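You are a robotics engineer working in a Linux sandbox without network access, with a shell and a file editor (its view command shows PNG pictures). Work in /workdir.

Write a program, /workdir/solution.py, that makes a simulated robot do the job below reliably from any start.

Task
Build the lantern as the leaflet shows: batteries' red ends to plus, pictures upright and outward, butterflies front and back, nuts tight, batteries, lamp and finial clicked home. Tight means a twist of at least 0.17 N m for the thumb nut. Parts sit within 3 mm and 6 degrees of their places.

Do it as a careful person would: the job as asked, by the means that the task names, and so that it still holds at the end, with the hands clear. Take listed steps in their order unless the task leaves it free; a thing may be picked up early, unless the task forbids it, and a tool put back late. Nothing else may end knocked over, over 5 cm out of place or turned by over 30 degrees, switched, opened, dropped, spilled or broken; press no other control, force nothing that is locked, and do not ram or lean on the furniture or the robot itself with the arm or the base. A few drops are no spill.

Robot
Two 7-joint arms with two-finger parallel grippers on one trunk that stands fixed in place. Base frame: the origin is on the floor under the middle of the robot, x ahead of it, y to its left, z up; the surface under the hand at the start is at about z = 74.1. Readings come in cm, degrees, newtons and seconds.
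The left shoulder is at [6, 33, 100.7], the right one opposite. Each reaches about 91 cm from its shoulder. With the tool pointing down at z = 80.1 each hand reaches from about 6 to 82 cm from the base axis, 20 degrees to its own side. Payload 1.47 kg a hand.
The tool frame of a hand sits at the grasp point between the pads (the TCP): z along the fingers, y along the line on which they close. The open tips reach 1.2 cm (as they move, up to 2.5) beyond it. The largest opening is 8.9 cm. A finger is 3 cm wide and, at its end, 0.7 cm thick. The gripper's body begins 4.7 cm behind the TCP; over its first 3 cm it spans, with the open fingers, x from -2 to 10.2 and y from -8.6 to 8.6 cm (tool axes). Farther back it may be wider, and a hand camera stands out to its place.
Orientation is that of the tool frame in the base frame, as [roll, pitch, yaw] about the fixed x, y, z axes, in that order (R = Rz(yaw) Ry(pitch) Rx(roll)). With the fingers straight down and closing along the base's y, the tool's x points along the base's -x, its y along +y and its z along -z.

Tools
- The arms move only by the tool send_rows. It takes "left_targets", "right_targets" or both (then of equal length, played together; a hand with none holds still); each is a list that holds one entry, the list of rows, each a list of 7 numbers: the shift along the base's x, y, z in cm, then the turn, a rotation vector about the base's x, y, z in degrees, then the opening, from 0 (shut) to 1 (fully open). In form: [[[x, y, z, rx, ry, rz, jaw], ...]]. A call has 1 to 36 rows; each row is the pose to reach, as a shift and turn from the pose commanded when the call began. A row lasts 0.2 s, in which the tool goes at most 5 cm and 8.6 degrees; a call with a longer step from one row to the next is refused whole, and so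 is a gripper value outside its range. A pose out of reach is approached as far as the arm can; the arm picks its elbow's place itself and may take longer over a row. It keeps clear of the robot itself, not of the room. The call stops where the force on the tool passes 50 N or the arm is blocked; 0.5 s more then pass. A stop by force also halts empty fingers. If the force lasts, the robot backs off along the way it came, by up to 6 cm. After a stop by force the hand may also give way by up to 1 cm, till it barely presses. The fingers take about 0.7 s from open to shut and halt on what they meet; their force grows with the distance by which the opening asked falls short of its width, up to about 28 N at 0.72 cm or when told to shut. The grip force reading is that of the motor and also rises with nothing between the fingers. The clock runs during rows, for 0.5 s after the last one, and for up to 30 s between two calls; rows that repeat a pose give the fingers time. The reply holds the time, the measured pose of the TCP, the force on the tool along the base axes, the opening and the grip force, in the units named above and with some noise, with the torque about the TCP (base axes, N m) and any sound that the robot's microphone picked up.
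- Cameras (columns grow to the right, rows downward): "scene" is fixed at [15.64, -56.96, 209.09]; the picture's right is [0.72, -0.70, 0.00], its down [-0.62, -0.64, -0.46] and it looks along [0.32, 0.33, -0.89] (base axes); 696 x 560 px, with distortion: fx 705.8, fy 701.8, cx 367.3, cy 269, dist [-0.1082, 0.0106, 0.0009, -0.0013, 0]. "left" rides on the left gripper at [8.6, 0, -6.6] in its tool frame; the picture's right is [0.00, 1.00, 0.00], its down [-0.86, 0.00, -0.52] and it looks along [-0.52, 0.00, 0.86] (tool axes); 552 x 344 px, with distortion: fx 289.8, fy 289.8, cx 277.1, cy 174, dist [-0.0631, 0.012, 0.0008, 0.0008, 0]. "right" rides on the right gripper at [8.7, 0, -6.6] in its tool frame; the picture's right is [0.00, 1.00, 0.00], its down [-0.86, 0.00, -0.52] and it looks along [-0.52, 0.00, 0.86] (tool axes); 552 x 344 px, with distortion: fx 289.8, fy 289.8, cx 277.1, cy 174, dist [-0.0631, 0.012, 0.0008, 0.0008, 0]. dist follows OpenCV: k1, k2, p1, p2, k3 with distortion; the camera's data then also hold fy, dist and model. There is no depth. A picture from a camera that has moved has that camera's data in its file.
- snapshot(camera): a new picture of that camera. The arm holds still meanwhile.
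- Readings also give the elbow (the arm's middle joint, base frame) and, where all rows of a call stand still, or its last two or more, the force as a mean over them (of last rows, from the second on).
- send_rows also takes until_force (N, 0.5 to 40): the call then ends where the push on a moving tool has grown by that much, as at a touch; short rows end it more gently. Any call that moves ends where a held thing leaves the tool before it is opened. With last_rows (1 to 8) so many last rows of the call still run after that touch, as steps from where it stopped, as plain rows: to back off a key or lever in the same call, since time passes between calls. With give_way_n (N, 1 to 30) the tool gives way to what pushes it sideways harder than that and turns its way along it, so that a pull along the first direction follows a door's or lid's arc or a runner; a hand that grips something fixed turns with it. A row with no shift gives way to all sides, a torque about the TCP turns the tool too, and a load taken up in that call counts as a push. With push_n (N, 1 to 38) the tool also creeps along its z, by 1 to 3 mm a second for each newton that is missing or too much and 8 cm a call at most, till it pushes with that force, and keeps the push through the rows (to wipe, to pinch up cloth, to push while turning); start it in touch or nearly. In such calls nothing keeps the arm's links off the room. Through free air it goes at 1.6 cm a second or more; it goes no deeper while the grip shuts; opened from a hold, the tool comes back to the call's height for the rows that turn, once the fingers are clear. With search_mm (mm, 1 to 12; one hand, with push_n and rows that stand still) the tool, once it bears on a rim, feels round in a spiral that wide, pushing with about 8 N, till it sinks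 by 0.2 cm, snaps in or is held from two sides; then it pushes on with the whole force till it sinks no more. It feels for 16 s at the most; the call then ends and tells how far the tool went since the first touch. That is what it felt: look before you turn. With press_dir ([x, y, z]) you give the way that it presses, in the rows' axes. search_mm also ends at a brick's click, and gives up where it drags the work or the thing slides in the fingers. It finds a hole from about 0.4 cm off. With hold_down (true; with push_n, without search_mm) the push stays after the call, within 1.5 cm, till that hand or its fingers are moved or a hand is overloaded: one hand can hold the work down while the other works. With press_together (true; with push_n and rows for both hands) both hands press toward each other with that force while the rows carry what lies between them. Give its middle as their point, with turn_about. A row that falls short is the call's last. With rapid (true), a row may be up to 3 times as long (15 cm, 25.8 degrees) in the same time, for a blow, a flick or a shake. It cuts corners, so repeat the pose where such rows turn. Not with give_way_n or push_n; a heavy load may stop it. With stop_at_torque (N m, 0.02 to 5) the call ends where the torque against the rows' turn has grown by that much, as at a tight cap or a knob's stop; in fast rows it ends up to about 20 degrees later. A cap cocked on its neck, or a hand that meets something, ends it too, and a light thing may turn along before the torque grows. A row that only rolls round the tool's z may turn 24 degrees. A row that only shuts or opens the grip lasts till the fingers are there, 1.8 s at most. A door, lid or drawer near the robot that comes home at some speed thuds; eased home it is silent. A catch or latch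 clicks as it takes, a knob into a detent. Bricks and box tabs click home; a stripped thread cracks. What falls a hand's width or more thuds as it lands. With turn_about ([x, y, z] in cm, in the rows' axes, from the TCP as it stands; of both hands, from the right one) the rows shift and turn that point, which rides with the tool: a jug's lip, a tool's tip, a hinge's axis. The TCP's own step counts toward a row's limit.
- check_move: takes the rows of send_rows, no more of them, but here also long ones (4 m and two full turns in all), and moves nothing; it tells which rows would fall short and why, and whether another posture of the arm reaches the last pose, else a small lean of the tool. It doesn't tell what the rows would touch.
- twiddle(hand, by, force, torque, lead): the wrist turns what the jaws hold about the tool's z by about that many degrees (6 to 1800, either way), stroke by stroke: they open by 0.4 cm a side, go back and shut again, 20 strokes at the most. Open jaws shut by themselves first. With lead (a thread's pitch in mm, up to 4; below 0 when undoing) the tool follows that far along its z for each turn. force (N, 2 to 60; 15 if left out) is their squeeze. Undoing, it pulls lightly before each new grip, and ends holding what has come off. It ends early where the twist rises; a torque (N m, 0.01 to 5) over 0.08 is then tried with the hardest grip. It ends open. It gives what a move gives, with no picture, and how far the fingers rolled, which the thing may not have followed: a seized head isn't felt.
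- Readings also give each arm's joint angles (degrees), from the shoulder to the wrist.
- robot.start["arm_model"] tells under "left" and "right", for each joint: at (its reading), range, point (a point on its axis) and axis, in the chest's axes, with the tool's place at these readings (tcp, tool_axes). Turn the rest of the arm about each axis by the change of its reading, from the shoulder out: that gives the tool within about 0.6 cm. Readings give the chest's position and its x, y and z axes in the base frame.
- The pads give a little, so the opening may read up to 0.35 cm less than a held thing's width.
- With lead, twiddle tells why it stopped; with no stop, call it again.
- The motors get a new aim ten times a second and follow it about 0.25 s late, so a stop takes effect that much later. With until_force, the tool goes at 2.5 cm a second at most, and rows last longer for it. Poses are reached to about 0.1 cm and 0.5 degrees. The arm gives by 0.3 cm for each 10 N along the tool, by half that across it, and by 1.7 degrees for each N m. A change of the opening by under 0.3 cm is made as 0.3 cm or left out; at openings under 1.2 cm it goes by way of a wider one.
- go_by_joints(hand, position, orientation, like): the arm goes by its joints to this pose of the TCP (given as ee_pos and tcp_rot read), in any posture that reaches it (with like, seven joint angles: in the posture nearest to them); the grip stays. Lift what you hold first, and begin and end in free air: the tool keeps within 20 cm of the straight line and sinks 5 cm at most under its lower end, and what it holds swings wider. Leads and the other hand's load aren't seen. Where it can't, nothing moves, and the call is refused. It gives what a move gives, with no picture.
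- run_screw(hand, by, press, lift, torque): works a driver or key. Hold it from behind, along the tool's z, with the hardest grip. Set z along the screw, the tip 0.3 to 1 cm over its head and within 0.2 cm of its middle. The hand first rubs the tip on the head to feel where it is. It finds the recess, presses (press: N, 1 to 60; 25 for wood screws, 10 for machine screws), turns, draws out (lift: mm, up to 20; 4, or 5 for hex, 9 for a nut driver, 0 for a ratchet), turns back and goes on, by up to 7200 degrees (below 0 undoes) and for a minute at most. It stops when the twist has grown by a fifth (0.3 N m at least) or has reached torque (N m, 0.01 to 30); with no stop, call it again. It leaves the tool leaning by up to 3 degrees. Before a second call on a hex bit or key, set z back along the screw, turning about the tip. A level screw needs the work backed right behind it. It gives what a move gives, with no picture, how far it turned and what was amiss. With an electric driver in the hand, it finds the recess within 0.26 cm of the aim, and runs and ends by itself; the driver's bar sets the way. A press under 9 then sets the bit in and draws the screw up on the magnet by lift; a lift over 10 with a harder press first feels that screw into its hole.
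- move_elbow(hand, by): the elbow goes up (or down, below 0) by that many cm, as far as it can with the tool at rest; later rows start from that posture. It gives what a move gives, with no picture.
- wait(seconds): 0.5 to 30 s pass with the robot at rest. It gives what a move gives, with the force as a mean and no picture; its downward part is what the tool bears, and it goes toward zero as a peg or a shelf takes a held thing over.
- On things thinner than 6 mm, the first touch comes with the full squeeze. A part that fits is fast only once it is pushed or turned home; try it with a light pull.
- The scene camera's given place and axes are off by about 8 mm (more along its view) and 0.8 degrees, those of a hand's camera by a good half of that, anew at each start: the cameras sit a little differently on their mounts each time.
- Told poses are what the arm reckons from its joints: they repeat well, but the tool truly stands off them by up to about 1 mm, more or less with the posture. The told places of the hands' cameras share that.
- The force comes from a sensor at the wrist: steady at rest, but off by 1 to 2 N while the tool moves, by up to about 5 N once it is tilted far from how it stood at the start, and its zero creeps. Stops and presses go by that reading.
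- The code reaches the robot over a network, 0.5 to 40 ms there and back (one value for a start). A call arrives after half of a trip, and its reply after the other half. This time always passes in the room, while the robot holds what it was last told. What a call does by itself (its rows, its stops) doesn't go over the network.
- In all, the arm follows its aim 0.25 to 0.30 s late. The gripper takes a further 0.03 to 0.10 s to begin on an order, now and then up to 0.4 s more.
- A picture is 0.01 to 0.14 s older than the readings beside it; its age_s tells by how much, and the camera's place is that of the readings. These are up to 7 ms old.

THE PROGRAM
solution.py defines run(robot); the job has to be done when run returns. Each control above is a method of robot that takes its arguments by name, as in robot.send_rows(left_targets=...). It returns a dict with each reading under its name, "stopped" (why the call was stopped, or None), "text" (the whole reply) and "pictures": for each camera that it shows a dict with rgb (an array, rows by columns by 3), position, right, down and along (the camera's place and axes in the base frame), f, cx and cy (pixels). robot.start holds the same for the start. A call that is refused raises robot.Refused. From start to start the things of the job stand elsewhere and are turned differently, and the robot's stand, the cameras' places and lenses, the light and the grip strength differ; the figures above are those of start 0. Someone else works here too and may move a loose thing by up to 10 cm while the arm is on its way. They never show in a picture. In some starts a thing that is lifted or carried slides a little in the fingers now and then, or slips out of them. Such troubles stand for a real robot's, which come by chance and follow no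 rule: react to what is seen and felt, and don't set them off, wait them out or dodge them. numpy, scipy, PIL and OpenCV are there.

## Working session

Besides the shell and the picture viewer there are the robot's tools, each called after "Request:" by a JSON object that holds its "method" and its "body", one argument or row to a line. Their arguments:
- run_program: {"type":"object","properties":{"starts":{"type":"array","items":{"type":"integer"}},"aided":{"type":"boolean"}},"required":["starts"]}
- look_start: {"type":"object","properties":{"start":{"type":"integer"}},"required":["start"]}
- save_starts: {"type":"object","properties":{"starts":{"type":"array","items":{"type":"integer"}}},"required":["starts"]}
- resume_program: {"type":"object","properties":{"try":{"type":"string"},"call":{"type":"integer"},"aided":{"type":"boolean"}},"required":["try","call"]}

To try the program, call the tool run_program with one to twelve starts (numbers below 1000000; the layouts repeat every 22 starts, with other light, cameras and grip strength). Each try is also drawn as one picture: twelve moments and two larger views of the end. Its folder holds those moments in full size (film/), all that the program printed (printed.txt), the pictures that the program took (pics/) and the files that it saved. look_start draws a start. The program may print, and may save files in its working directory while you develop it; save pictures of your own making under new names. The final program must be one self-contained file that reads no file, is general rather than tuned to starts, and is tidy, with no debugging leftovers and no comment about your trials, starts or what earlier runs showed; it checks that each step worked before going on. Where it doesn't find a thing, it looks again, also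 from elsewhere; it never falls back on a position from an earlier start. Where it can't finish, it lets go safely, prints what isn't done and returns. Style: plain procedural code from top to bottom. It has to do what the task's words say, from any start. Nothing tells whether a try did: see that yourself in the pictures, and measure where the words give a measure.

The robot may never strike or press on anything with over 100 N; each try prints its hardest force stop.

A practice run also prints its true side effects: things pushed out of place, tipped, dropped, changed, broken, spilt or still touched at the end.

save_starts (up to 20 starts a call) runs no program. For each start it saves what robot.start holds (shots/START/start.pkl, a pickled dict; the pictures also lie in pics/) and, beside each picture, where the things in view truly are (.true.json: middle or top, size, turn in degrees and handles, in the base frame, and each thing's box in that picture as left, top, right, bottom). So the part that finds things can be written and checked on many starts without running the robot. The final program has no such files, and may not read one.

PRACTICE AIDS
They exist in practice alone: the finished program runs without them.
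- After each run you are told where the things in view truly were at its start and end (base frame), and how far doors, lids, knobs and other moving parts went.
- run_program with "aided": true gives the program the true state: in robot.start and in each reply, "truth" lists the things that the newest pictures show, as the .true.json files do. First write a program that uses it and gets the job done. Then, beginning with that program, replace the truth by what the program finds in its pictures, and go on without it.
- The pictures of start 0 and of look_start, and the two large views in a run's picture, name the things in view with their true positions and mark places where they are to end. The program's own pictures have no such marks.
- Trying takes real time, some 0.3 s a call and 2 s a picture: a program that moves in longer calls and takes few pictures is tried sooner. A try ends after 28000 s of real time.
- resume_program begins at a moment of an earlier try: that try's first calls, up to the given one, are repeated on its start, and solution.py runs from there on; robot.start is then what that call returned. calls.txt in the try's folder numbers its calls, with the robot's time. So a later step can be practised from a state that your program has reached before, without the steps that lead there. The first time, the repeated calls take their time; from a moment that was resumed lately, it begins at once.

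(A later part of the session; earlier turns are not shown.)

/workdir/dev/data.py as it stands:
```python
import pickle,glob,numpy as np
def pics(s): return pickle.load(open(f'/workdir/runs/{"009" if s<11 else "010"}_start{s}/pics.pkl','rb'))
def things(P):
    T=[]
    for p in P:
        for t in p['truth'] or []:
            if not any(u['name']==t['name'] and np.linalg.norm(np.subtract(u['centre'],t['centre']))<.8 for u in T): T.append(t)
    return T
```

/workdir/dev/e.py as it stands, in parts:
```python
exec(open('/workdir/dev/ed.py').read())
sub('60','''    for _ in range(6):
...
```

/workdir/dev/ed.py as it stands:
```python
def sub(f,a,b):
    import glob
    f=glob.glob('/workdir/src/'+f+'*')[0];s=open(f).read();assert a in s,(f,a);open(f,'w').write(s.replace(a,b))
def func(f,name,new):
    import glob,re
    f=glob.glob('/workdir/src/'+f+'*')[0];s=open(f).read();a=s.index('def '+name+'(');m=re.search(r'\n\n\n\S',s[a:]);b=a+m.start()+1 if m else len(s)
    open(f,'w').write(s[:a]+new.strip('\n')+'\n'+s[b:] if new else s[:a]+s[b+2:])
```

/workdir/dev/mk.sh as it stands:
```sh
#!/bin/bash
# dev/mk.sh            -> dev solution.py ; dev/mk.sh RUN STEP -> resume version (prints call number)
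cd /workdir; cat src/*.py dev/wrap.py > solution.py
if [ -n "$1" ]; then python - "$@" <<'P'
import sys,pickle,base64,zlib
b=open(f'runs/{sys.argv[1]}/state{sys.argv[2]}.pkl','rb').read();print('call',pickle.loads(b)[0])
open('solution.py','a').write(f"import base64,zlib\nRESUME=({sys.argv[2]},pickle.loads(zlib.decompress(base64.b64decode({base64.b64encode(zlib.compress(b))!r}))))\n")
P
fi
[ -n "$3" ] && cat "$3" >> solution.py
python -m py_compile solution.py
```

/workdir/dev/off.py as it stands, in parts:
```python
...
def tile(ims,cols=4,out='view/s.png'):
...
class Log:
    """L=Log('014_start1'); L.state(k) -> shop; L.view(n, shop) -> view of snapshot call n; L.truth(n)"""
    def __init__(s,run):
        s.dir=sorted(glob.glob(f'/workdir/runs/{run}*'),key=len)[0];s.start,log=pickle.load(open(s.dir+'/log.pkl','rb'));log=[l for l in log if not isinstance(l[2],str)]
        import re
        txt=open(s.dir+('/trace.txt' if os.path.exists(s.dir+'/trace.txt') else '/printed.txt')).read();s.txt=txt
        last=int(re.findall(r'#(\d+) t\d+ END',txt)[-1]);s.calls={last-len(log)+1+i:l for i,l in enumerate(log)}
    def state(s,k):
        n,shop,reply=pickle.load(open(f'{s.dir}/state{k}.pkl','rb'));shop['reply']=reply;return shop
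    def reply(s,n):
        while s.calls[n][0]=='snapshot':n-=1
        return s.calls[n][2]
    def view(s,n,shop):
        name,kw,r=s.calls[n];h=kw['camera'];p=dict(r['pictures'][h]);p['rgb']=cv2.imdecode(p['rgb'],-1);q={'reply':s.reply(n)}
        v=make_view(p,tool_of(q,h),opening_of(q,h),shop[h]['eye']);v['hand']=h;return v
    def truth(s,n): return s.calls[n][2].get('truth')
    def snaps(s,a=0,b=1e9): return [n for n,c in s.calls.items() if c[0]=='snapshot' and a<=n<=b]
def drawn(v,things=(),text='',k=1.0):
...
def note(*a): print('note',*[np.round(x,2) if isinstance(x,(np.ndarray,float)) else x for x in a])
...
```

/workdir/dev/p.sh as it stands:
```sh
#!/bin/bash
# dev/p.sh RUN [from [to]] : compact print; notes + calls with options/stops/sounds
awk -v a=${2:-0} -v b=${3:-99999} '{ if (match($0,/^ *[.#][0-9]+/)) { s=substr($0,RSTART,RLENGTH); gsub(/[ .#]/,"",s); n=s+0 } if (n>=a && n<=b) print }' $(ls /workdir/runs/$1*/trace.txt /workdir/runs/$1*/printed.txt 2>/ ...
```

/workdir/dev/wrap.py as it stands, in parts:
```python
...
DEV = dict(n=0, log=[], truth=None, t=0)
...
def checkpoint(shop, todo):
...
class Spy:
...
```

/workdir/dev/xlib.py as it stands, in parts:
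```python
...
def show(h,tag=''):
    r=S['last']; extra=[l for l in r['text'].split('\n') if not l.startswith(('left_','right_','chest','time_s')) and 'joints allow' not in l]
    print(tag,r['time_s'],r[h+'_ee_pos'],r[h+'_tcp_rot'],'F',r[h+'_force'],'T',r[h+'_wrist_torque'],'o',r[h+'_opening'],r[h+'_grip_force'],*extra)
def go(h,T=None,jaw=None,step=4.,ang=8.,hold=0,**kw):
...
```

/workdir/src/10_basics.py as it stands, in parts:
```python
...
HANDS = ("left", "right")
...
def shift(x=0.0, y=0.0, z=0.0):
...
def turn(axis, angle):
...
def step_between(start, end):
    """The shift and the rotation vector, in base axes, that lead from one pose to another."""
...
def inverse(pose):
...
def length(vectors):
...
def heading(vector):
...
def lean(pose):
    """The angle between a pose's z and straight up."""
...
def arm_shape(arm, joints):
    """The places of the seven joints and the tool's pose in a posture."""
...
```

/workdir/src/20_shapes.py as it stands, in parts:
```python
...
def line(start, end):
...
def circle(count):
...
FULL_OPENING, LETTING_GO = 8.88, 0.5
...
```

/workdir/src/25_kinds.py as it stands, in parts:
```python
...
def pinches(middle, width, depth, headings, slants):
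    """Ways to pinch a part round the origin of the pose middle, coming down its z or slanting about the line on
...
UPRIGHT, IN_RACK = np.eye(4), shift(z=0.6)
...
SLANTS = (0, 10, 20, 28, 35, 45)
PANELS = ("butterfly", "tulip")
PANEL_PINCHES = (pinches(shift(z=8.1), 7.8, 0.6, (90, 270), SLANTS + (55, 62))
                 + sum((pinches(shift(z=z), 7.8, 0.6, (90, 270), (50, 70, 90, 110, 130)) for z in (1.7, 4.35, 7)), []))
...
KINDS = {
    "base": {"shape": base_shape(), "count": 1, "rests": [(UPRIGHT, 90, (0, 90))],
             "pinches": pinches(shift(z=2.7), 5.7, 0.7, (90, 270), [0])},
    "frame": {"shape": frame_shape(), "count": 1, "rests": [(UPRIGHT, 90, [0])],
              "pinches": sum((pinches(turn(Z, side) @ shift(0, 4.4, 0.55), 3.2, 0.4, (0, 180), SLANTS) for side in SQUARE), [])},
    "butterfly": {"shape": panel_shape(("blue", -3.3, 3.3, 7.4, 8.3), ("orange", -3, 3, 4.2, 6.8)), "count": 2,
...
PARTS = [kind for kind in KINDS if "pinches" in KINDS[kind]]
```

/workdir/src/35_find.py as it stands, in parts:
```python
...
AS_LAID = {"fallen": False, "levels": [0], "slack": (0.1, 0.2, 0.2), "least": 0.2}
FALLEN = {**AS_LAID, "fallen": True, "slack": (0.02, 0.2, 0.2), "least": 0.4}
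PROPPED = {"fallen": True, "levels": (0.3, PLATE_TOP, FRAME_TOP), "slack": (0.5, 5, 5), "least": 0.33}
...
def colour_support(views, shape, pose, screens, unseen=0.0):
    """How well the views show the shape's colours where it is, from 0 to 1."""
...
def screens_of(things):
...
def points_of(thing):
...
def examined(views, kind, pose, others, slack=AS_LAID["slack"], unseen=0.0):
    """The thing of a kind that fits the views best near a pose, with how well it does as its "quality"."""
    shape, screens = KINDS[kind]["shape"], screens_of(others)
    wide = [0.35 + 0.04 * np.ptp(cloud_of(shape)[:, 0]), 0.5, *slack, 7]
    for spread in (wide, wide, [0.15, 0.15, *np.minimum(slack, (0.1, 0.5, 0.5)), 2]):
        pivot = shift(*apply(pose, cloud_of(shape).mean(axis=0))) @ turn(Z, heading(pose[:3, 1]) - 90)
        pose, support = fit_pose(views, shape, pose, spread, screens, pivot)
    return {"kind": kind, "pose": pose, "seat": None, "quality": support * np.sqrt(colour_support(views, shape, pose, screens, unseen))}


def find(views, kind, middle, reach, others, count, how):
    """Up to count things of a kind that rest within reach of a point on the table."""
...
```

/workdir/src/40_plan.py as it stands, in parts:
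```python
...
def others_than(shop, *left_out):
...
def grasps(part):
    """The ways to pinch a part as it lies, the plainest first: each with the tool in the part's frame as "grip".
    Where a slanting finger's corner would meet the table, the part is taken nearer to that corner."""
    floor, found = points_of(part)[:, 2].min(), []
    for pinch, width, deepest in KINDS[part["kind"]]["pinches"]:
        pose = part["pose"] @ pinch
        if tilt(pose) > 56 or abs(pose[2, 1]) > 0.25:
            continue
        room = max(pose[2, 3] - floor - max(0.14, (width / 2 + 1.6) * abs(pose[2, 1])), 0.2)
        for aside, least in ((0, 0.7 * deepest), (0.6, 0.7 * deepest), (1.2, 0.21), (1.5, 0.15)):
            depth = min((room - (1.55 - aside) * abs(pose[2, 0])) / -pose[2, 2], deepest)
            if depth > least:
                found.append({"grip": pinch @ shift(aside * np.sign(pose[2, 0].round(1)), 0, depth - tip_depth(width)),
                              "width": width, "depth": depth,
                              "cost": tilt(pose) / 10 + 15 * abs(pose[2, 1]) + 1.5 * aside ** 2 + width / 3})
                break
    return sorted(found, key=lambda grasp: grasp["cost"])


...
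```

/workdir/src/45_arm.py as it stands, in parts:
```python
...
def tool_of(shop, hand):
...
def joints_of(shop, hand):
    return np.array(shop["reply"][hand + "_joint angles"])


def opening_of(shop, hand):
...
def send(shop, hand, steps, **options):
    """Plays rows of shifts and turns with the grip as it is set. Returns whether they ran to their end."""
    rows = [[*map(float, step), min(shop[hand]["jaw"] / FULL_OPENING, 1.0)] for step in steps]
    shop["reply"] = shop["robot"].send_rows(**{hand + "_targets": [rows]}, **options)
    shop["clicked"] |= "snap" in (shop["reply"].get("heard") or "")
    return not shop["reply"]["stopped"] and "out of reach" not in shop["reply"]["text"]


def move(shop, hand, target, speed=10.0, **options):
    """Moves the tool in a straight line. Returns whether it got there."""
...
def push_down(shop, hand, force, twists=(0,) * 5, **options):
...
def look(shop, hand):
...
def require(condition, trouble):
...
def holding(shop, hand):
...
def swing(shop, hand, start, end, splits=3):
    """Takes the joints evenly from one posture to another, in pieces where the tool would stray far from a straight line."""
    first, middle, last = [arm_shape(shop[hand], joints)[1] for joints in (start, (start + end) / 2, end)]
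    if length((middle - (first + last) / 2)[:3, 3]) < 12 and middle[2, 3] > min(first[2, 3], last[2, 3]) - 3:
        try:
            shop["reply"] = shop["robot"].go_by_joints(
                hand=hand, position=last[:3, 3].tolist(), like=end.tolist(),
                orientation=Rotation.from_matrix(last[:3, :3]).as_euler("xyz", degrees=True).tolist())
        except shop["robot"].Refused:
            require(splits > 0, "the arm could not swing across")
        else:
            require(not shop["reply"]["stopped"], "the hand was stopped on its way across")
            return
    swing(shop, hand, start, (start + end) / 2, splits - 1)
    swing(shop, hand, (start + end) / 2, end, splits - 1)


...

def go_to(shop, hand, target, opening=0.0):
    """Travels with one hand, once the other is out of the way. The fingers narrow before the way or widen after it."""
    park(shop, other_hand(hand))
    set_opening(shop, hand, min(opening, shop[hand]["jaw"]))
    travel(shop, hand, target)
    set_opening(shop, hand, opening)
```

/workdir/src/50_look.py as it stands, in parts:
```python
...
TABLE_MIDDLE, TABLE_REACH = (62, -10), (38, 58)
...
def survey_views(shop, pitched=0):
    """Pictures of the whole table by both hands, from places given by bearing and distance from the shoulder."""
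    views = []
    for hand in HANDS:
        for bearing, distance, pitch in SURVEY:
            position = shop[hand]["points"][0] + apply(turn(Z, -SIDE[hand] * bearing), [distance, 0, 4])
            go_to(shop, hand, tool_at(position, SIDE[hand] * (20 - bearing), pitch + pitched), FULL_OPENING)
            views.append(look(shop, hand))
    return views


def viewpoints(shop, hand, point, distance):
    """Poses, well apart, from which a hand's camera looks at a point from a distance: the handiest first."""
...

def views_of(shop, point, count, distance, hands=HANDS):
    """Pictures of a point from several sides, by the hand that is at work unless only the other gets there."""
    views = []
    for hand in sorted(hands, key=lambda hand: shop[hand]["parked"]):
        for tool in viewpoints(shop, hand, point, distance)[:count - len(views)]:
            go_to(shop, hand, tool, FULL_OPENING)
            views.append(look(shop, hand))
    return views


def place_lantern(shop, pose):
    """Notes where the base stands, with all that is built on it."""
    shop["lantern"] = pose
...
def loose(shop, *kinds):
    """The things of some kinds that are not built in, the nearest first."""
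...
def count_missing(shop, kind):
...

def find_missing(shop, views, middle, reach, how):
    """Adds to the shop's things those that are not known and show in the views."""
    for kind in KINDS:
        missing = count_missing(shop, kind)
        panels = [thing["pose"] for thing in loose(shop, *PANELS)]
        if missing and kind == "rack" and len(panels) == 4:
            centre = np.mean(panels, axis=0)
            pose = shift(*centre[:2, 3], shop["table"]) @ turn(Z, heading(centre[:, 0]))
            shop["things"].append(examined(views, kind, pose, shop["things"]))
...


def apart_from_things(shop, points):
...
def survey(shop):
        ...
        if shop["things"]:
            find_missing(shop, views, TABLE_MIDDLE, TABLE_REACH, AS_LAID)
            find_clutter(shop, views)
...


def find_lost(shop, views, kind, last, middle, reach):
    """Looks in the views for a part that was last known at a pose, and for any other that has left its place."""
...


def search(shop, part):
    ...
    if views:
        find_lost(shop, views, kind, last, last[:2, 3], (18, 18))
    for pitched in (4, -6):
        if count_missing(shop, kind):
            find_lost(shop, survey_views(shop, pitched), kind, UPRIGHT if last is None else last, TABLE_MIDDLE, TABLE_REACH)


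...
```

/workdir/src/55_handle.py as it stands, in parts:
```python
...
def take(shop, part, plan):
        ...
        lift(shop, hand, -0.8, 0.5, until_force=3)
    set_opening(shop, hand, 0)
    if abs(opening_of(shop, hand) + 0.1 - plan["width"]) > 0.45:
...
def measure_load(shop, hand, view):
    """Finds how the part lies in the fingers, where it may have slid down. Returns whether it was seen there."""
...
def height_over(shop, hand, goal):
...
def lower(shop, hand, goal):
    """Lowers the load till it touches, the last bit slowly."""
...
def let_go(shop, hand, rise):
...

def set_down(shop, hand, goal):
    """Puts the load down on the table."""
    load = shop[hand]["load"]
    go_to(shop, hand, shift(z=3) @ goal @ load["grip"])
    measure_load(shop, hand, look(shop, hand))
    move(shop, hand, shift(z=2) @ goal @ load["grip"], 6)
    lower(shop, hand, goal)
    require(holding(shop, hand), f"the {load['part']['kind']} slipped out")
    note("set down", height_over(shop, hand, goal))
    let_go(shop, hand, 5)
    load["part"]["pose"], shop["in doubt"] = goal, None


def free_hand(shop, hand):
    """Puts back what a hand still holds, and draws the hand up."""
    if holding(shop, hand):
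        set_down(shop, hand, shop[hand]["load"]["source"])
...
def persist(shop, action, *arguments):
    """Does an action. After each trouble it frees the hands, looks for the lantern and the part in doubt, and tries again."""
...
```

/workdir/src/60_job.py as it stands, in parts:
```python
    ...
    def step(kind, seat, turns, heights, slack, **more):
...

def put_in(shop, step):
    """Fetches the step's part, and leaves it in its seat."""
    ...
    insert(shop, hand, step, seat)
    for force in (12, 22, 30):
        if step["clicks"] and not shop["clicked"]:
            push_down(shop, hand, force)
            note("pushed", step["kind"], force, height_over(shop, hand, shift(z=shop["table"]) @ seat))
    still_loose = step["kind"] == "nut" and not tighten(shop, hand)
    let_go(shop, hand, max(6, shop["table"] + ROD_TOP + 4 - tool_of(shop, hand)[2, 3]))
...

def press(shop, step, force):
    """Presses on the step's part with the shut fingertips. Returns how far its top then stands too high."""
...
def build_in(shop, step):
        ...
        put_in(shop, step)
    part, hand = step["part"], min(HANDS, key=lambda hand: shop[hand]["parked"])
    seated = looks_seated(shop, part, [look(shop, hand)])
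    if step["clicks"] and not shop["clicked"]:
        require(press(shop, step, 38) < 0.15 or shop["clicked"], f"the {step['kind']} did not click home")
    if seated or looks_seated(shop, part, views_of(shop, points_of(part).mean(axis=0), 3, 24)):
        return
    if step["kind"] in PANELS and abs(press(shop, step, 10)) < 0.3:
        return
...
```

```bash
cd /workdir && python dev/stats.py 'near|load|touch|in|seated' 022 2>&1 | cut -c1-170 | head -70
```

```text
in battery 24 min [0.24] max [1.16] mean [0.68]
in butterfly 29 min [3.43] max [8.72] mean [4.86]
in finial 10 min [0.12] max [0.26] mean [0.18]
in frame 11 min [-0.11] max [-0.01] mean [-0.07]
in lamp 12 min [0.09] max [0.23] mean [0.17]
in nut 43 min [0.04] max [0.54] mean [0.42]
in post 48 min [-0.2] max [0.02] mean [-0.07]
in roof 10 min [-0.13] max [0.02] mean [-0.05]
in shade 12 min [-0.1] max [0.2] mean [0.11]
in tulip 23 min [3.14] max [4.45] mean [3.84]
load base 11 min [ 0.54 -0.06 -0.04 -0.05 -0.15 -0.4  -0.14] max [0.62 0.09 0.05 0.06 0.28 0.48 0.13]
load battery 51 min [ 0.51 -0.08 -0.05 -0.19 -0.06 -2.72 -0.55] max [ 0.89  0.28  0.07  0.21 -0.    1.6   0.85]
load butterfly 54 min [ 0.41 -0.25 -0.05 -0.51 -0.46 -2.54 -0.47] max [0.88 0.17 0.04 0.22 0.24 6.58 1.76]
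load finial 20 min [ 0.56 -0.06 -0.06 -0.07 -0.19 -0.82 -0.11] max [0.73 0.37 0.04 0.14 0.13 0.3  0.06]
load frame 11 min [ 0.8  -0.06 -0.13 -0.06 -0.34 -0.19 -0.96] max [0.89 0.03 0.05 0.13 0.33 0.31 0.61]
load lamp 24 min [ 0.46 -0.07 -0.04 -0.16 -0.14 -0.2  -0.44] max [0.75 0.13 0.02 0.1  0.12 1.   0.31]
load nut 93 min [ 0.39 -0.23 -0.06 -0.14 -0.06 -0.85 -0.07] max [0.94 0.03 0.06 0.3  0.08 1.18 0.08]
load post 50 min [ 0.74 -0.1  -0.08 -0.11 -0.76 -0.66 -0.8 ] max [0.91 0.07 0.04 0.15 0.7  0.7  0.86]
load roof 20 min [ 0.58 -0.09 -0.08 -0.07 -0.27 -0.59 -0.06] max [0.71 0.04 0.04 0.14 0.12 0.42 0.15]
load shade 24 min [ 0.54 -0.14 -0.05 -0.13 -0.22 -1.62 -0.09] max [0.65 0.05 0.04 0.17 0.23 0.76 0.05]
load tulip 46 min [ 0.61 -0.46 -0.06 -0.57 -0.4  -5.35 -2.34] max [0.87 0.24 0.04 0.23 0.25 2.91 0.67]
near base 12 min [ 0.57  0.57 -0.03 -0.04 -0.05 -0.   -0.   -0.05] max [ 0.65  0.64  0.04  0.05  0.04 -0.   -0.    0.08]
near battery 28 min [ 0.44  0.19 -0.21 -0.11  0.   -0.    0.   -0.84] max [ 0.76  0.74  0.14  0.51  0.02 -0.    0.    1.16]
near butterfly 25 min [ 0.35  0.42 -0.04 -0.14 -0.03 -0.   -0.   -2.47] max [ 0.84  0.83  0.09  0.06  0.05 -0.   -0.    0.92]
near finial 11 min [ 0.54  0.01 -0.03 -0.05 -0.01 -0.   -0.   -0.27] max [ 0.72  0.73  0.09  0.06 -0.   -0.   -0.    0.01]
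near frame 11 min [ 0.78  0.88 -0.04 -0.03 -0.05 -0.   -0.   -0.01] max [ 0.97  0.97  0.06  0.03  0.16 -0.   -0.    0.09]
near lamp 13 min [ 0.55  0.06 -0.07 -0.03 -0.03  0.   -0.   -0.63] max [ 0.79  0.8   0.02  0.06  0.01  0.   -0.    0.11]
near nut 58 min [ 0.65 -0.01 -0.11 -0.07 -0.01 -0.   -0.   -0.01] max [ 0.9   0.91  0.09  0.13  0.02 -0.   -0.    0.01]
near post 52 min [ 0.67  0.82 -0.12 -0.06 -0.02  0.    0.   -0.37] max [0.9  0.94 0.06 0.06 0.02 0.   0.   0.39]
near roof 12 min [ 0.54  0.66 -0.05 -0.02 -0.02 -0.   -0.   -0.02] max [ 0.69  0.75  0.02  0.03  0.04 -0.   -0.    0.02]
near shade 12 min [ 0.73  0.73 -0.02 -0.03 -0.01 -0.    0.   -0.03] max [ 0.84  0.81  0.02  0.04  0.01 -0.    0.    0.02]
near tulip 23 min [ 0.39  0.36 -0.14 -0.06 -0.05 -0.   -0.   -5.3 ] max [ 0.85  0.84  0.17  0.26  0.04 -0.   -0.    1.37]
seated battery 30 min [ 0.42 -0.07 -0.14  0.01 -0.61 -0.36 -1.16] max [0.93 0.1  0.09 0.73 0.97 0.3  0.85]
seated butterfly 24 min [ 0.53 -0.19 -0.06 -0.3  -0.67 -0.43 -0.29] max [1.   0.1  0.12 0.38 1.08 1.05 0.7 ]
seated finial 10 min [ 0.49 -0.04 -0.05 -0.   -0.46 -0.27 -0.02] max [0.78 0.04 0.06 0.16 0.27 0.26 0.02]
seated frame 11 min [ 0.73 -0.01 -0.02 -0.05 -0.2  -0.1  -0.4 ] max [0.81 0.05 0.04 0.01 0.17 0.36 0.26]
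seated lamp 12 min [ 0.63 -0.04 -0.01 -0.   -0.38 -0.28 -0.11] max [0.86 0.03 0.06 0.13 0.24 0.36 0.04]
seated nut 43 min [ 0.48 -0.12 -0.1   0.06 -0.44 -0.47 -0.02] max [0.86 0.12 0.09 0.61 0.55 0.39 0.02]
seated post 48 min [ 0.63 -0.03 -0.06 -0.18 -0.6  -0.13 -0.83] max [0.9  0.05 0.06 0.2  0.4  0.48 0.86]
seated roof 10 min [ 0.68 -0.01 -0.01 -0.05 -0.21 -0.15 -0.01] max [0.8  0.03 0.03 0.02 0.08 0.27 0.  ]
seated shade 12 min [ 0.8  -0.06 -0.05 -0.03 -0.48 -0.41 -0.11] max [0.87 0.06 0.06 0.08 0.33 0.45 0.1 ]
seated tulip 24 min [ 0.53 -0.17 -0.16 -0.19 -0.72 -0.15 -0.58] max [1.   0.23 0.16 0.3  1.92 0.32 0.44]
touch battery 24 min [0.24] max [1.16] mean [0.68]
touch finial 10 min [0.12] max [0.98] mean [0.26]
touch frame 11 min [-0.11] max [-0.01] mean [-0.07]
touch lamp 12 min [0.09] max [0.23] mean [0.17]
touch nut 43 min [0.04] max [0.97] mean [0.57]
touch post 48 min [-0.2] max [11.07] mean [0.16]
touch roof 10 min [-0.13] max [0.02] mean [-0.05]
touch shade 12 min [-0.1] max [0.2] mean [0.11]
```

```bash
cd /workdir && cat > /tmp/b.py <<'P'
exec(open('/workdir/dev/off.py').read())
import re
for s in range(54,66):
    L=Log(f'022_start{s}');shop=L.state(2);B=shop['lantern'];R=B[:3,:3]
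    for m in re.finditer(r'#(\d+) t\d+ touch battery (\S+)',L.txt):
        n=int(m[1]);r0=L.calls[n][2];h='left' if 'left_targets' in L.calls[n][1] else 'right'
        free=L.calls[max(L.snaps(0,n))+1][2];out=[]
        for k in (1,2,3):
            nm,kw,r=L.calls[n+k]
            if 'push_n' not in kw: break
            F=np.array(r[h+'_force'])-free[h+'_force'];T=np.array(r[h+'_wrist_torque'])-free[h+'_wrist_torque']
            T=T-np.cross([0,0,-.021],F);c=np.array([-T[1],T[0],0])/F[2]*100
            out.append(f"{(c@R)[:2].round(1)}"+('*' if 'snap' in (r.get('heard') or '') else ''))
        se=[x for x in re.finditer(r'#(\d+) t\d+ seated battery \S+ \[(.*)\]',L.txt) if int(x[1])>n];v=[np.array(x[2].split(),float) for x in se[:2]]
        v=v[:1] if v[0][2]<.3 else v
        print(s,h[0],m[2],*out,'F',(F@R)[:2].round(),'seated',*[(x[:3]@R).round(2) for x in v])
P
python /tmp/b.py
```

```text
54 r 0.51 [ 2.2 -0.9]* F [-3.  2.] seated [-0.01 -0.08  0.03]
54 l 0.77 [-1.7  1. ] [-1.3  0.6] [-1.5  0.5] F [10.  9.] seated [-0.05  0.07  0.73] [-0.02  0.04  0.12]
55 l 0.78 [1.6 0.1] [-0.2 -0.4]* F [-4. -8.] seated [-0.07 -0.01  0.1 ]
55 l 0.49 [-1.4  0. ]* F [-3. -6.] seated [-0.05  0.1   0.07]
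56 r 0.61 [0.3 0.1] [-0.6  0.2] [ 0.2 -0. ]* F [-8.  8.] seated [-0.04 -0.07  0.17]
56 r 0.61 [-0.9  0.6] [-1.1  0.4] [-1.2  0.3] F [-10.  10.] seated [-0.05  0.02  0.65] [-0.01  0.07  0.01]
57 r 0.42 [-1.8 -0.3] [-1.7  0.1] [-1.6 -0.1] F [ -4. -14.] seated [ 0.03 -0.02  0.37] [-0.04 -0.02  0.13]
57 l 0.42 [ 1.  -0.1]* F [-4.  6.] seated [-0.04  0.01  0.09]
58 r 0.69 [-1.7  0.5] [-1.6  0.5] [-1.4  0.4] F [ 0. 13.] seated [-0.02 -0.05  0.71] [-0.01 -0.04  0.18]
58 l 1.06 [-0.5  0.2]* F [4. 0.] seated [-0.    0.04  0.03]
59 l 0.86 [ 2.3 -0.4] [-1.5 -0.1]* F [-6. -6.] seated [-0.09 -0.04  0.12]
59 l 0.62 [0.3 0.6]* F [-5. -2.] seated [-0.08  0.06  0.11]
60 l 0.95 [ 2.8 -0.3] [-1.4 -0.1]* F [-3. -5.] seated [-0.06 -0.02  0.16]
60 l 0.87 [2.3 0.4] [-0.2  0.3] [-0.  0.]* F [-7. -7.] seated [-0.05  0.07  0.15]
61 r 1.16 [ 0.6 -0.3]* F [ 3. -0.] seated [-0.06 -0.04  0.09]
61 r 0.59 [-1.6 -0.1]* F [8. 1.] seated [-0.07  0.04  0.12]
62 r 0.74 [2.3 0.2] [-1.1  0.8] [-1.2  0.5] F [-13.  10.] seated [-0.13 -0.1   0.6 ] [-0.06 -0.03  0.1 ]
62 l 0.31 [0.5 0.3]* F [3. 4.] seated [-0.    0.02  0.03]
63 l 0.52 [-0.4  0. ] [-0.8  0. ] [-0.8 -0. ] F [12. 10.] seated [-0.06 -0.05  0.62] [-0.02 -0.08  0.02]
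63 r 0.88 [2.1 0.1] [-1. -0.]* F [-5.  7.] seated [-0.05  0.03  0.2 ]
64 r 0.9 [ 2.4 -0.1] [-0.9 -0.2] [0.2 0.1]* F [-8. -8.] seated [-0.02 -0.02  0.21]
64 l 0.82 [2.3 0.4] [-0.1  0.1] [0.1 0. ]* F [-8.  9.] seated [-0.02  0.03  0.22]
65 r 0.51 [-0.4  0.4]* F [-2.  1.] seated [-0.03 -0.07  0.05]
65 l 0.24 [2.1 0.1]* F [1. 4.] seated [-0.03  0.01  0.19]
```

```bash
cd /workdir && PAT=. W=170 dev/p.sh 022_start57 339 397 | grep -v "lantern 0"; PAT='take butt' dev/p.sh 022_start57 290 312
```

```text
#339 t576 searched butterfly [78.0 5.0 74.91 0.14 0.63]
#339 t576 take butterfly left 20.95 tilt 55.14 55.0 7.8 [78.0 5.0 74.91]
   .340 go_b r  [36.03 -40.2 106.05] F [0 -0.4 -0.5] T [0.06 0 -0.01] o 8.89
   .341 send l  [35.99 40.02 106.0] F [-0.1 0.1 -0.2] T [-0.03 -0.02 0] o 8.48
   .342 go_b l  [73.33 4.85 89.44] F [0.6 -0.9 -1.4] T [0.06 -0.12 0.1] o 8.48
   .344 send l  [75.78 4.88 85.53] F [0.6 -0.9 -1.3] T [0.06 -0.12 0.1] o 8.48
#345 t586 near butterfly 0.35 0.42 [0.01 -0.14 -0.01 0 0 -0.18]
   .346 send l {'until_force': 6} [77.32 4.85 83.32] F [0.6 -0.8 -1.5] T [0.06 -0.13 0.11] o 8.48
   .347 send l  [77.3 4.85 83.3] F [0.7 -1.0 -1.5] T [0.07 -0.14 0.1] o 7.85
   .348 send l  [77.23 4.83 86.32] F [0.6 -0.7 -1.7] T [0.05 -0.13 0.08] o 7.85
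   .349 send l  [77.26 4.78 104.26] F [0.7 -0.8 -1.9] T [0.05 -0.13 0.08] o 7.85
   .350 go_b l  [57.69 30.03 97.24] F [0.4 -0.3 0.3] T [0.05 0.06 -0.01] o 7.85
   .351 go_b l  [31.91 23.33 104.31] F [-0.9 0.2 0.8] T [0.1 -0.09 0.12] o 7.85
   .352 send l  [31.99 23.38 97.75] F [-0.8 -0.1 0.9] T [0.12 -0.08 0.12] o 7.85
#353 t599 load butterfly 0.81 [-0.03 0 0.22 0.03 6.58 0.04]
   .354 send l  [32.05 23.32 94.58] F [-0.8 0.2 0.9] T [0.08 -0.1 0.1] o 7.85
#355 t600 load butterfly 0.82 [0.01 0 0.04 0.01 0.02 -0.34]
   .356 send l  [32.06 23.3 94.45] F [-1.0 0.2 0.7] T [0.08 -0.12 0.12] o 7.85
   .357 send l {'until_force': 6} [32.1 23.3 93.34] F [-1.0 0 1.8] T [0.09 -0.14 0.1] o 7.85 STOP
#357 t602 in butterfly 8.7
   .358 send l  [32.06 23.29 94.51] F [-1.1 0 0.7] T [0.09 -0.12 0.12] o 7.85
#359 t603 load butterfly 0.81 [0.01 -0.01 0.01 0 0.07 0]
   .360 send l  [32.12 23.36 94.51] F [-0.8 -0.1 0.7] T [0.1 -0.1 0.11] o 7.85
   .361 send l {'until_force': 6} [32.15 23.35 93.33] F [-0.7 0.2 1.8] T [0.12 -0.11 0.09] o 7.85 STOP
#361 t606 in butterfly 8.7
   .362 send l  [32.11 23.31 94.5] F [-0.8 0.2 0.7] T [0.07 -0.1 0.09] o 7.85
#363 t607 load butterfly 0.82 [0.02 0 0.02 0.01 0 0.01]
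   .364 send l  [32.26 23.28 94.48] F [-0.6 -0.1 0.8] T [0.12 -0.09 0.07] o 7.85
   .365 send l {'until_force': 6} [32.31 23.33 93.33] F [-1.1 0.1 1.4] T [0.11 -0.13 0.14] o 7.85 STOP
#365 t609 in butterfly 8.72
   .366 send l  [32.31 23.32 94.55] F [-0.8 0.1 0.8] T [0.09 -0.1 0.1] o 7.85
#367 t610 load butterfly 0.82 [0.01 -0.01 -0.04 0 -0.01 0.04]
   .368 send l  [32.03 23.48 94.42] F [-0.8 0 0.9] T [0.11 -0.1 0.1] o 7.85
   .369 send l {'until_force': 6} [32.11 23.47 93.31] F [-0.8 0.2 1.4] T [0.1 -0.1 0.11] o 7.85 STOP
#369 t612 in butterfly 8.66
   .370 send l  [32.01 23.43 94.58] F [-0.7 0 1.0] T [0.13 -0.09 0.09] o 7.85
#371 t613 load butterfly 0.82 [-0.04 0 0.03 0.01 -0.01 -0.02]
   .372 send l  [31.95 23.34 94.44] F [-0.8 0 0.8] T [0.1 -0.1 0.11] o 7.85
   .373 send l {'until_force': 6} [32.03 23.39 93.33] F [-0.7 0 1.7] T [0.12 -0.1 0.08] o 7.85 STOP
#373 t616 in butterfly 8.72
   .374 send l  [31.93 23.37 94.49] F [-0.6 -0.1 1.2] T [0.15 -0.06 0.07] o 7.85
#375 t617 load butterfly 0.82 [0.02 0.01 -0.2 0.01 -0.07 0]
   .376 send l  [32.16 23.12 94.73] F [-0.8 -0.2 0.8] T [0.12 -0.09 0.09] o 7.85
   .377 send l {'until_force': 6} [32.17 23.14 93.33] F [-0.9 0 1.5] T [0.1 -0.11 0.1] o 7.85 STOP
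#377 t619 in butterfly 8.52
   .378 send l  [32.14 23.12 94.74] F [-1.0 0.1 0.8] T [0.09 -0.11 0.11] o 7.85
#378 t620 TROUBLE the butterfly did not go in
   .379 send l  [32.2 23.12 99.28] F [-0.7 -0.1 0.7] T [0.09 -0.09 0.09] o 7.85
   .380 go_b l  [56.96 29.97 98.11] F [0.3 -0.3 -0.8] T [0.02 0.01 0.01] o 7.85
   .381 go_b l  [77.31 4.84 99.37] F [0.8 -0.4 -1.4] T [0.04 -0.06 0.06] o 7.85
   .382 send l  [77.22 4.68 86.23] F [0.8 -0.7 -1.5] T [0.06 -0.05 0.07] o 7.85
#383 t628 load butterfly 0.83 [0.01 0 -0.25 0 -0.4 0.14]
   .384 send l  [77.38 4.77 85.47] F [0.8 -0.9 -1.7] T [0.06 -0.08 0.11] o 7.85
   .385 send l {'until_force': 6} [77.41 4.76 84.87] F [0.7 -1.0 -0.7] T [0.07 -0.07 0.08] o 7.85 STOP
#385 t631 set down 1.35
   .386 send l  [77.42 4.76 84.87] F [0.8 -0.8 -1.3] T [0.06 -0.08 0.08] o 8.32
   .387 send l  [77.32 4.77 89.85] F [0.9 -0.8 -1.6] T [0.08 -0.1 0.07] o 8.32
   .388 go_b l  [42.6 11.81 101.65] F [-0.2 0.1 -0.4] T [-0.04 -0.06 -0.01] o 8.32
   .389 send l  [42.69 11.83 101.71] F [0 0.1 -0.3] T [-0.02 -0.03 0] o 8.89
   .391 go_b l  [32.11 30.09 101.68] F [0.1 -0.3 -0.3] T [0.02 0 0.0] o 8.89
   .393 go_b l  [25.97 7.34 101.72] F [0.4 0.2 -0.7] T [-0.05 0.05 -0.01] o 8.89
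#394 t642 take butterfly left 17.84 tilt 45.36 45.0 7.8 [78.13 4.78 74.59]
   .395 send l  [25.97 7.34 101.72] F [0.2 0 -0.7] T [0 0.02 0.01] o 8.48
   .396 go_b l  [74.18 4.76 89.7] F [0.6 -0.9 -1.4] T [0.09 -0.09 0.08] o 8.48
#397 t654 TROUBLE the butterfly was not seen in its place
#303 t478 take butterfly left 9.32 tilt 20.35 20.0 7.8 [78.29 6.25 75.19]
```

```bash
cd /workdir && cat > /tmp/v.py <<'P'
exec(open('/workdir/dev/off.py').read())
L=Log(sys.argv[1]);shop=L.state(int(sys.argv[2]));ns=eval(sys.argv[3])
ns=[min(L.snaps(),key=lambda m:abs(m-n)) for n in ns]
tile([drawn(L.view(n,shop),[],str(n),float(os.environ.get('K',1))) for n in ns],int(os.environ.get('C',3)))
P
cp /tmp/v.py dev/v.py; python dev/v.py 022_start57 10 "[342,345,353,357,383,397]"
```

```text
(no output)
```

View /workdir/view/s.png

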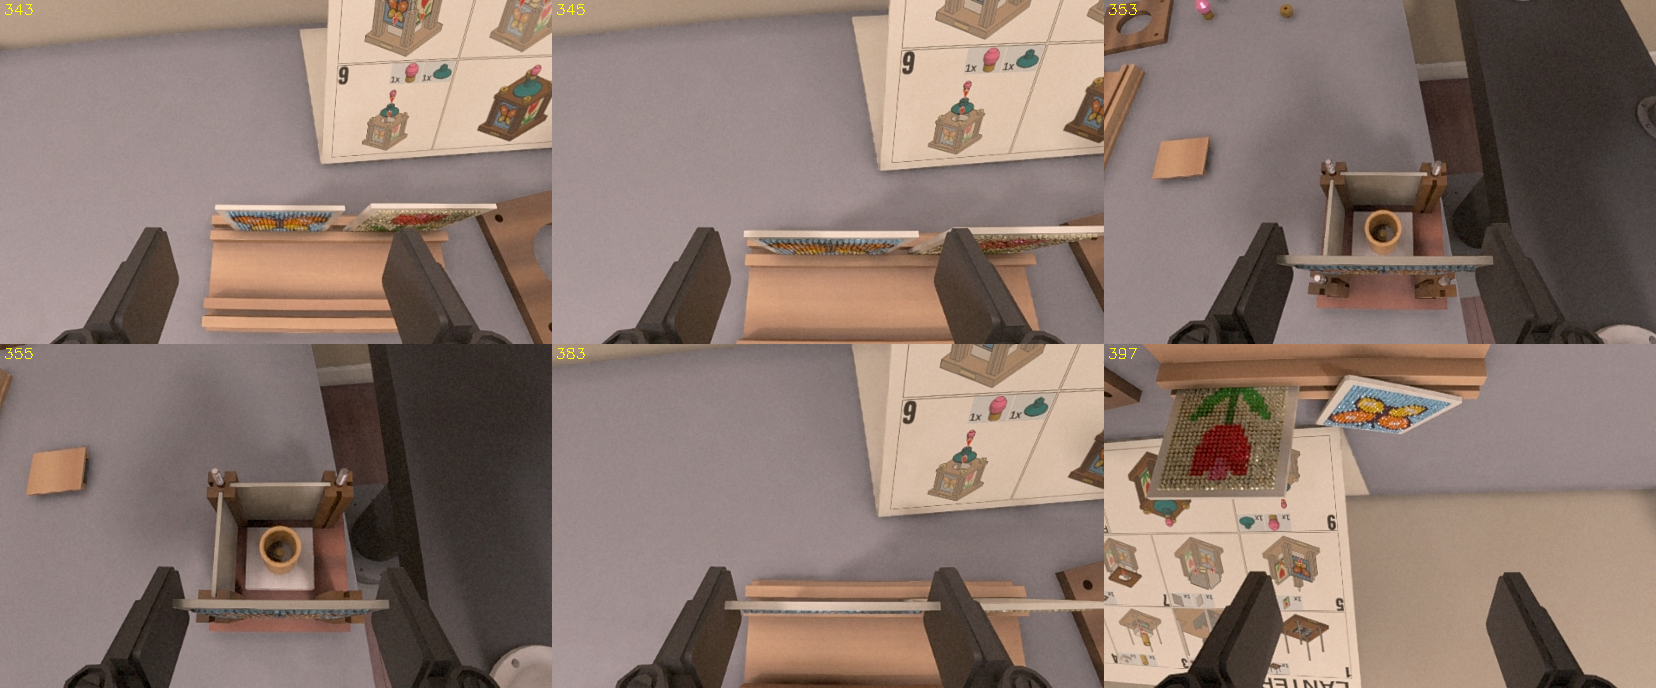

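```bash
cd /workdir
cat > /tmp/b.py <<'P'
exec(open('/workdir/dev/off.py').read())
for run in ('022_start61','022_start59','022_start56'):
  L=Log(run);tc=None
  for n,(nm,kw,r) in L.calls.items():
    if nm=='snapshot' or n<3: continue
    p=L.reply(n-1);h=kw.get('hand') or ('left' if 'left_targets' in kw else 'right')
    if nm=='send_rows' and r[h+'_opening']<p[h+'_opening']-.3 and r[h+'_grip_force']>8 and not r['stopped']: tc=r['time_s']
    if nm=='go_by_joints' and (r['stopped'] or (run[-1]=='1' and 330<n<460 and 1<r[h+'_opening']<2.5)):
        dq=np.abs(np.array(kw['like'])-p[h+'_joint angles']).max()
        print(n,'dist',length(np.array(kw['position'])-p[h+'_ee_pos']).round(),'done',length(np.array(r[h+'_ee_pos'])-p[h+'_ee_pos']).round(),'dq',round(dq),'dt',round(r['time_s']-p['time_s'],1),'since grip',round(r['time_s']-tc,1),bool(r['stopped']))
print(L.truth(509)[0])
P
python /tmp/b.py
```

```text
351 dist 42.0 done 42.0 dq 73 dt 2.1 since grip 4.5 False
370 dist 38.0 done 22.0 dq 91 dt 1.9 since grip 4.6 True
395 dist 39.0 done 39.0 dq 108 dt 2.8 since grip 5.6 False
413 dist 43.0 done 37.0 dq 45 dt 1.7 since grip 2.8 True
438 dist 7.0 done 7.0 dq 11 dt 1.0 since grip 3.3 False
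455 dist 13.0 done 13.0 dq 180 dt 4.3 since grip 7.1 False
239 dist 34.0 done 32.0 dq 42 dt 1.7 since grip 4.8 True
458 dist 46.0 done 42.0 dq 57 dt 1.8 since grip 2.9 True
494 dist 36.0 done 34.0 dq 107 dt 2.6 since grip 5.0 True
558 dist 58.0 done 41.0 dq 74 dt 1.7 since grip 4.2 True
{'name': 'lantern base', 'centre': [41.9, 0.1, 79.8], 'size': [13.6, 13.6, 12.8], 'yaw': 90.0, 'tilt': 0, 'foot_top_z': [73.4, 86.2]}
```

```bash
cd /workdir && python - <<'P'
exec(open('dev/ed.py').read())
# slower carrying
sub('45','''    """Takes the joints evenly from one posture to another, in pieces where the tool would stray far from a straight line."""
    first, middle, last = [arm_shape(shop[hand], joints)[1] for joints in (start, (start + end) / 2, end)]
    if length((middle''','''    """Takes the joints evenly from one posture to another. They go in pieces where the tool would stray far from a
    straight line, and with a load, which a long swing would carry too fast."""
    first, middle, last = [arm_shape(shop[hand], joints)[1] for joints in (start, (start + end) / 2, end)]
    gentle = not shop[hand]["load"] or length((last - first)[:3, 3]) < 8
    if gentle and length((middle''')
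# views from farther where there is no room
func('50','views_of','''
def views_of(shop, point, count, distance, hands=HANDS):
    """Pictures of a point from several sides: by the hand that is at work unless only the other gets there, and from
    farther off where there is no room."""
    views = []
    for farther, hand in itertools.product((0, 6, 12), sorted(hands, key=lambda hand: shop[hand]["parked"])):
        if len(views) < count:
            for tool in viewpoints(shop, hand, point, distance + farther)[:count - len(views)]:
                go_to(shop, hand, tool, FULL_OPENING)
                views.append(look(shop, hand))
    return views
''')
func('50','find_missing','''
def find_missing(shop, views):
    """Adds to the shop's things those that are not known and show in the views as they were laid out."""
    for kind in KINDS:
        missing = count_missing(shop, kind)
        panels = [thing["pose"] for thing in loose(shop, *PANELS)]
        if missing and kind == "rack" and len(panels) == 4:
            centre = np.mean(panels, axis=0)
            pose = shift(*centre[:2, 3], shop["table"]) @ turn(Z, heading(centre[:, 0]))
            shop["things"].append(examined(views, kind, pose, shop["things"]))
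        elif missing and kind != "rack":
            shop["things"] += find(views, kind, np.r_[TABLE_MIDDLE, shop["table"]], TABLE_REACH, shop["things"], missing, AS_LAID)
''')
sub('50','find_missing(shop, views, TABLE_MIDDLE, TABLE_REACH, AS_LAID)','find_missing(shop, views)')
func('50','find_lost','''
def confirm(shop, thing, kind, last):
    """Adds a thing to the shop's if new and nearer pictures bear it out. A panel that shows its back is taken to have
    tipped the short way from its last pose."""
    others, shop["things"] = shop["things"], shop["things"] + [thing]
    try:
        views = views_of(shop, points_of(thing).mean(axis=0), 3, 22)
    finally:
        shop["things"] = others
    thing = examined(views, thing["kind"], thing["pose"], others, PROPPED["slack"])
    note("confirm", thing["kind"], thing["pose"][:3, 3], lean(thing["pose"]), thing["quality"])
    if thing["kind"] != kind:
        ways_round = thing["pose"], thing["pose"] @ shift(z=8.7) @ turn(Y, 180)
        thing.update(kind=kind, pose=min(ways_round, key=lambda pose: length(step_between(last, pose)[3:])))
    if thing["quality"] > FALLEN["least"]:
        shop["things"].append(thing)


def find_lost(shop, views, last, middle, reach):
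    """Looks in the views for the parts that are missing or have left their places."""
    for thing in loose(shop, *PARTS):
        if colour_support(views, *screens_of([thing])[0], screens_of(others_than(shop, thing)), unseen=1) < 0.15:
            note("gone", thing["kind"])
            shop["things"] = others_than(shop, thing)
    for how, kind in itertools.product((FALLEN, PROPPED), PARTS):
        if count_missing(shop, kind):
            looks = (kind, "panel's back") if kind in PANELS else (kind,)
            found = sum((find(views, look, np.r_[middle[:2], shop["table"]], reach, shop["things"], 3, how) for look in looks), [])
            for thing in sorted(found, key=lambda thing: -thing["quality"]):
                note("candidate", thing["kind"], how is PROPPED, thing["pose"][:3, 3], lean(thing["pose"]), thing["quality"])
                if count_missing(shop, kind):
                    confirm(shop, thing, kind, last)
    shop["clutter"] = apart_from_things(shop, shop["clutter"])
''')
sub('50','find_lost(shop, views, kind, last, last[:2, 3], (18, 18))','find_lost(shop, views, last, last[:2, 3], (18, 18))')
sub('50','survey_views(shop, pitched), kind, UPRIGHT','survey_views(shop, pitched), UPRIGHT')
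sub('50','''(find(views, look, np.r_[middle[:2], shop["table"]], reach, shop["things"], 3, how) for look in looks)''','''(find(views, side, np.r_[middle[:2], shop["table"]], reach, shop["things"], 3, how) for side in sides)''')
sub('50','looks = (kind,','sides = (kind,')
# panels lean in their slots
sub('35','''    shape, screens = KINDS[kind]["shape"], screens_of(others)
    wide =''','''    shape, screens = KINDS[kind]["shape"], screens_of(others)
    if kind in PANELS and lean(pose) < 15:
        slack = np.maximum(slack, (0, SLOT_PLAY, 0))
    wide =''')
sub('25','PANELS = ("butterfly", "tulip")\nPANEL_PINCHES = (pinches(shift(z=8.1), 7.8, 0.6, (90, 270), SLANTS + (55, 62))',
 'PANELS, SLOT_PLAY = ("butterfly", "tulip"), 4\nPANEL_PINCHES = (pinches(shift(z=8.1), 7.8, 0.6, (90, 270), SLANTS + (55, 62)) + pinches(shift(z=8.35), 7.8, 0.35, (90, 270), SLANTS)')
sub('40','''+ 1.5 * aside ** 2 + width / 3})''','''+ 1.5 * aside ** 2 + width / 3 - depth})''')
func('55','set_down','''
def set_down(shop, hand, goal):
    """Puts the load down outside the lantern, trying a little aside where it meets something too early."""
    load = shop[hand]["load"]
    go_to(shop, hand, shift(z=3) @ goal @ load["grip"])
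    measure_load(shop, hand, look(shop, hand))
    for aside in np.r_[np.zeros((1, 3)), 0.25 * circle(4), 0.5 * circle(4)]:
        move(shop, hand, shift(*aside + 2 * Z) @ goal @ load["grip"], 6)
        lower(shop, hand, goal)
        require(holding(shop, hand), f"the {load['part']['kind']} slipped out")
        note("set down", height_over(shop, hand, goal))
        if height_over(shop, hand, goal) < 0.6:
            break
    let_go(shop, hand, 5)
    load["part"]["pose"], shop["in doubt"] = shift(*aside) @ goal, None
''')
sub('60','''def press(shop, step, force):''','''def press(shop, step, forces):''')
sub('60','''    push_down(shop, hand, force)
    proud =''','''    push_home(shop, hand, forces)
    proud =''')
sub('60','''    for force in (12, 22, 30):
        if step["clicks"] and not shop["clicked"]:
            push_down(shop, hand, force)
            note("pushed", step["kind"], force, height_over(shop, hand, shift(z=shop["table"]) @ seat))
''','''    if step["clicks"]:
        push_home(shop, hand, (12, 22, 30))
''')
sub('60','''def put_in(shop, step):''','''def push_home(shop, hand, forces):
    """Pushes harder and harder till a click is heard."""
    for force in forces:
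        if not shop["clicked"]:
            push_down(shop, hand, force)
            note("pushed", force, shop["clicked"])


def put_in(shop, step):''')
sub('60','''    part, hand = step["part"], min(HANDS, key=lambda hand: shop[hand]["parked"])
    seated = looks_seated(shop, part, [look(shop, hand)])
    if step["clicks"] and not shop["clicked"]:
        require(press(shop, step, 38) < 0.15 or shop["clicked"], f"the {step['kind']} did not click home")
''','''    part = step["part"]
    seated = looks_seated(shop, part, [look(shop, hand_at_work(shop))])
    if step["clicks"] and not shop["clicked"]:
        require(press(shop, step, (20, 30, 38)) < 0.15 or shop["clicked"], f"the {step['kind']} did not click home")
        seated = looks_seated(shop, part, [look(shop, hand_at_work(shop))])
''')
sub('60','press(shop, step, 10)','press(shop, step, [10])')
sub('45','''def go_to(shop''','''def hand_at_work(shop):
    return min(HANDS, key=lambda hand: shop[hand]["parked"])


def go_to(shop''')
P
grep -n "cost\"\] + min\|cost + 1 <" src/40_plan.py
cat > dev/x_drop.py <<'P'
def tighten(shop,hand): return True
real_seated=looks_seated
def looks_seated(shop,part,views): return real_seated(shop,part,views) or part['kind']=='nut'
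DROP=dict(p=0.4,armed=False,due=None,rng=None,prev=None,kind=None,done=False)
WEIGHT=dict(base=.3,battery=.4,lamp=.8,shade=.6,post=.25,butterfly=.45,tulip=.45,frame=.7,nut=.25,roof=.8,finial=.7)
real_take=take
def take(shop,part,plan):
    if DROP['rng'] is None: DROP['rng']=np.random.default_rng(int(shop['table']*1e4))
    DROP['armed']=not DROP['done'] and DROP['rng'].random()<WEIGHT[part['kind']];DROP['due']=None;DROP['kind']=part['kind'];DROP['shop']=shop
    real_take(shop,part,plan)
real_getattr=Spy.__getattr__
def spy_getattr(s,name):
    call=real_getattr(s,name);rows_call=real_getattr(s,'send_rows')
    def wrapped_call(**kw):
        if not DROP['armed'] or name not in('send_rows','go_by_joints'): return call(**kw)
        shop=DROP['shop'];h=kw.get('hand') or ('left' if 'left_targets' in kw else 'right')
        if not shop[h]['load'] or 'until_force' in kw or 'push_n' in kw:
            if shop[h]['load']: DROP['armed']=False
            return call(**kw)
        if DROP['due'] is None: DROP['due']=DEV['t']+DROP['rng'].uniform(.5,6.5)
        left=DROP['due']-DEV['t'];o=min((opening_of(shop,h)+.9)/FULL_OPENING,1)
        if name=='send_rows':
            rows=[list(r) for r in kw[h+'_targets'][0]]
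            if left>len(rows)*.2+.5: return call(**kw)
            k=max(int(left/.2),0);rows=(rows+[rows[-1]]*9)[:k+3];rows=[r[:6]+[o if i>=k else r[6]] for i,r in enumerate(rows)]
        else:
            if left>1: return call(**kw)
            d=np.array(kw['position'])-tool_of(shop,h)[:3,3];k=max(int(left/.2),0)
            rows=[[*map(float,d*min((i+1)/2,1)),0,0,0,o if i>=k else 0] for i in range(k+3)]
        rows_call(**{h+'_targets':[rows]});r=dict(rows_call(**{h+'_targets':[[[0]*7]]}));r['stopped']='the held thing left the tool'
        DROP['armed']=False;DROP['done']=True;note('DROP',DROP['kind'],r[h+'_ee_pos'],'height',points_of({'kind':DROP['kind'],'pose':tool_of({'reply':r},h)@inverse(shop[h]['load']['grip'])})[:,2].min()-shop['table'])
        return r
    return wrapped_call
Spy.__getattr__=spy_getattr
real_confirm=confirm
def confirm(shop,thing,kind,last):
    real_confirm(shop,thing,kind,last)
    T=sorted([t for t in DEV['truth'] or [] if kind in t['name']],key=lambda t:length(t['centre']-points_of(thing).mean(0)))[:1]
    note('  truth',*[[*t['centre'],t['tilt']] for t in T])
real_search=search
def search(shop,part):
    DROP['searches']=DROP.get('searches',0)+1
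    if DROP['searches']>3: raise LookupError('dev limit')
    real_search(shop,part)
def build(shop,todo):
    while todo:
        checkpoint(shop,todo);DROP['done']=False;DROP['searches']=0
        try:
            persist(shop,build_in,todo[0])
            if DROP['done']: note('RECOVERED',todo[0]['kind'])
        except LookupError as e:
            note('FAILED',todo[0]['kind'],str(e));shop['in doubt']=None
            for h in HANDS: free_hand(shop,h)
        todo.pop(0)
import builtins
def print(*a,**k):
    if 'file' in k or not str(a[0]).startswith('Trying'): builtins.print(*a,**k)
P
dev/mk.sh "" "" dev/x_drop.py; (python dev/t_find.py 0 > /tmp/f0.txt 2>&1 & python dev/t_find.py 1 > /tmp/f1.txt 2>&1; wait); cat /tmp/f0.txt /tmp/f1.txt | tail -n 4; python dev/t_find2.py | cut -c1-250 | sed -n 3,5p
```

```text
148:        if not options or grasp["cost"] + min(cost for _, cost in options) + 2 > best["cost"]:
156:            if cost + 1 < best["cost"] and slide < how["slide"]:
butterfly [0.29 0.33 0.38] [0.07 0.12 0.13] [(0, 0.48, 1), (1, 0.62, 0), (1, 0.36, 0), (2, 0.48, 0), (2, 0.53, 1), (3, 0.41, 0), (3, 0.44, 0), (5, 0.58, 1), (5, 0.64, 0), (6, 0.56, 0), (6, 0.48, 2), (8, 0.67, 0), (8, 0.57, 2), (9, 0.39, 1), (9, 0.41,
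tulip     [0.27 0.31 0.37] [0.1  0.16 0.17] [(0, 0.52, 1), (3, 0.4, 0), (3, 0.48, 0), (4, 0.48, 0), (5, 0.31, 0), (5, 0.35, 1), (6, 0.44, 1), (6, 0.6, 0), (7, 0.62, 0), (8, 0.38, 0), (8, 0.66, 0), (9, 0.38, 1), (10, 0.33, 3), (11, 0.63, 0), (11, 0.34
rack      [0.13 0.25 0.43] [0. 0. 0.] []
```

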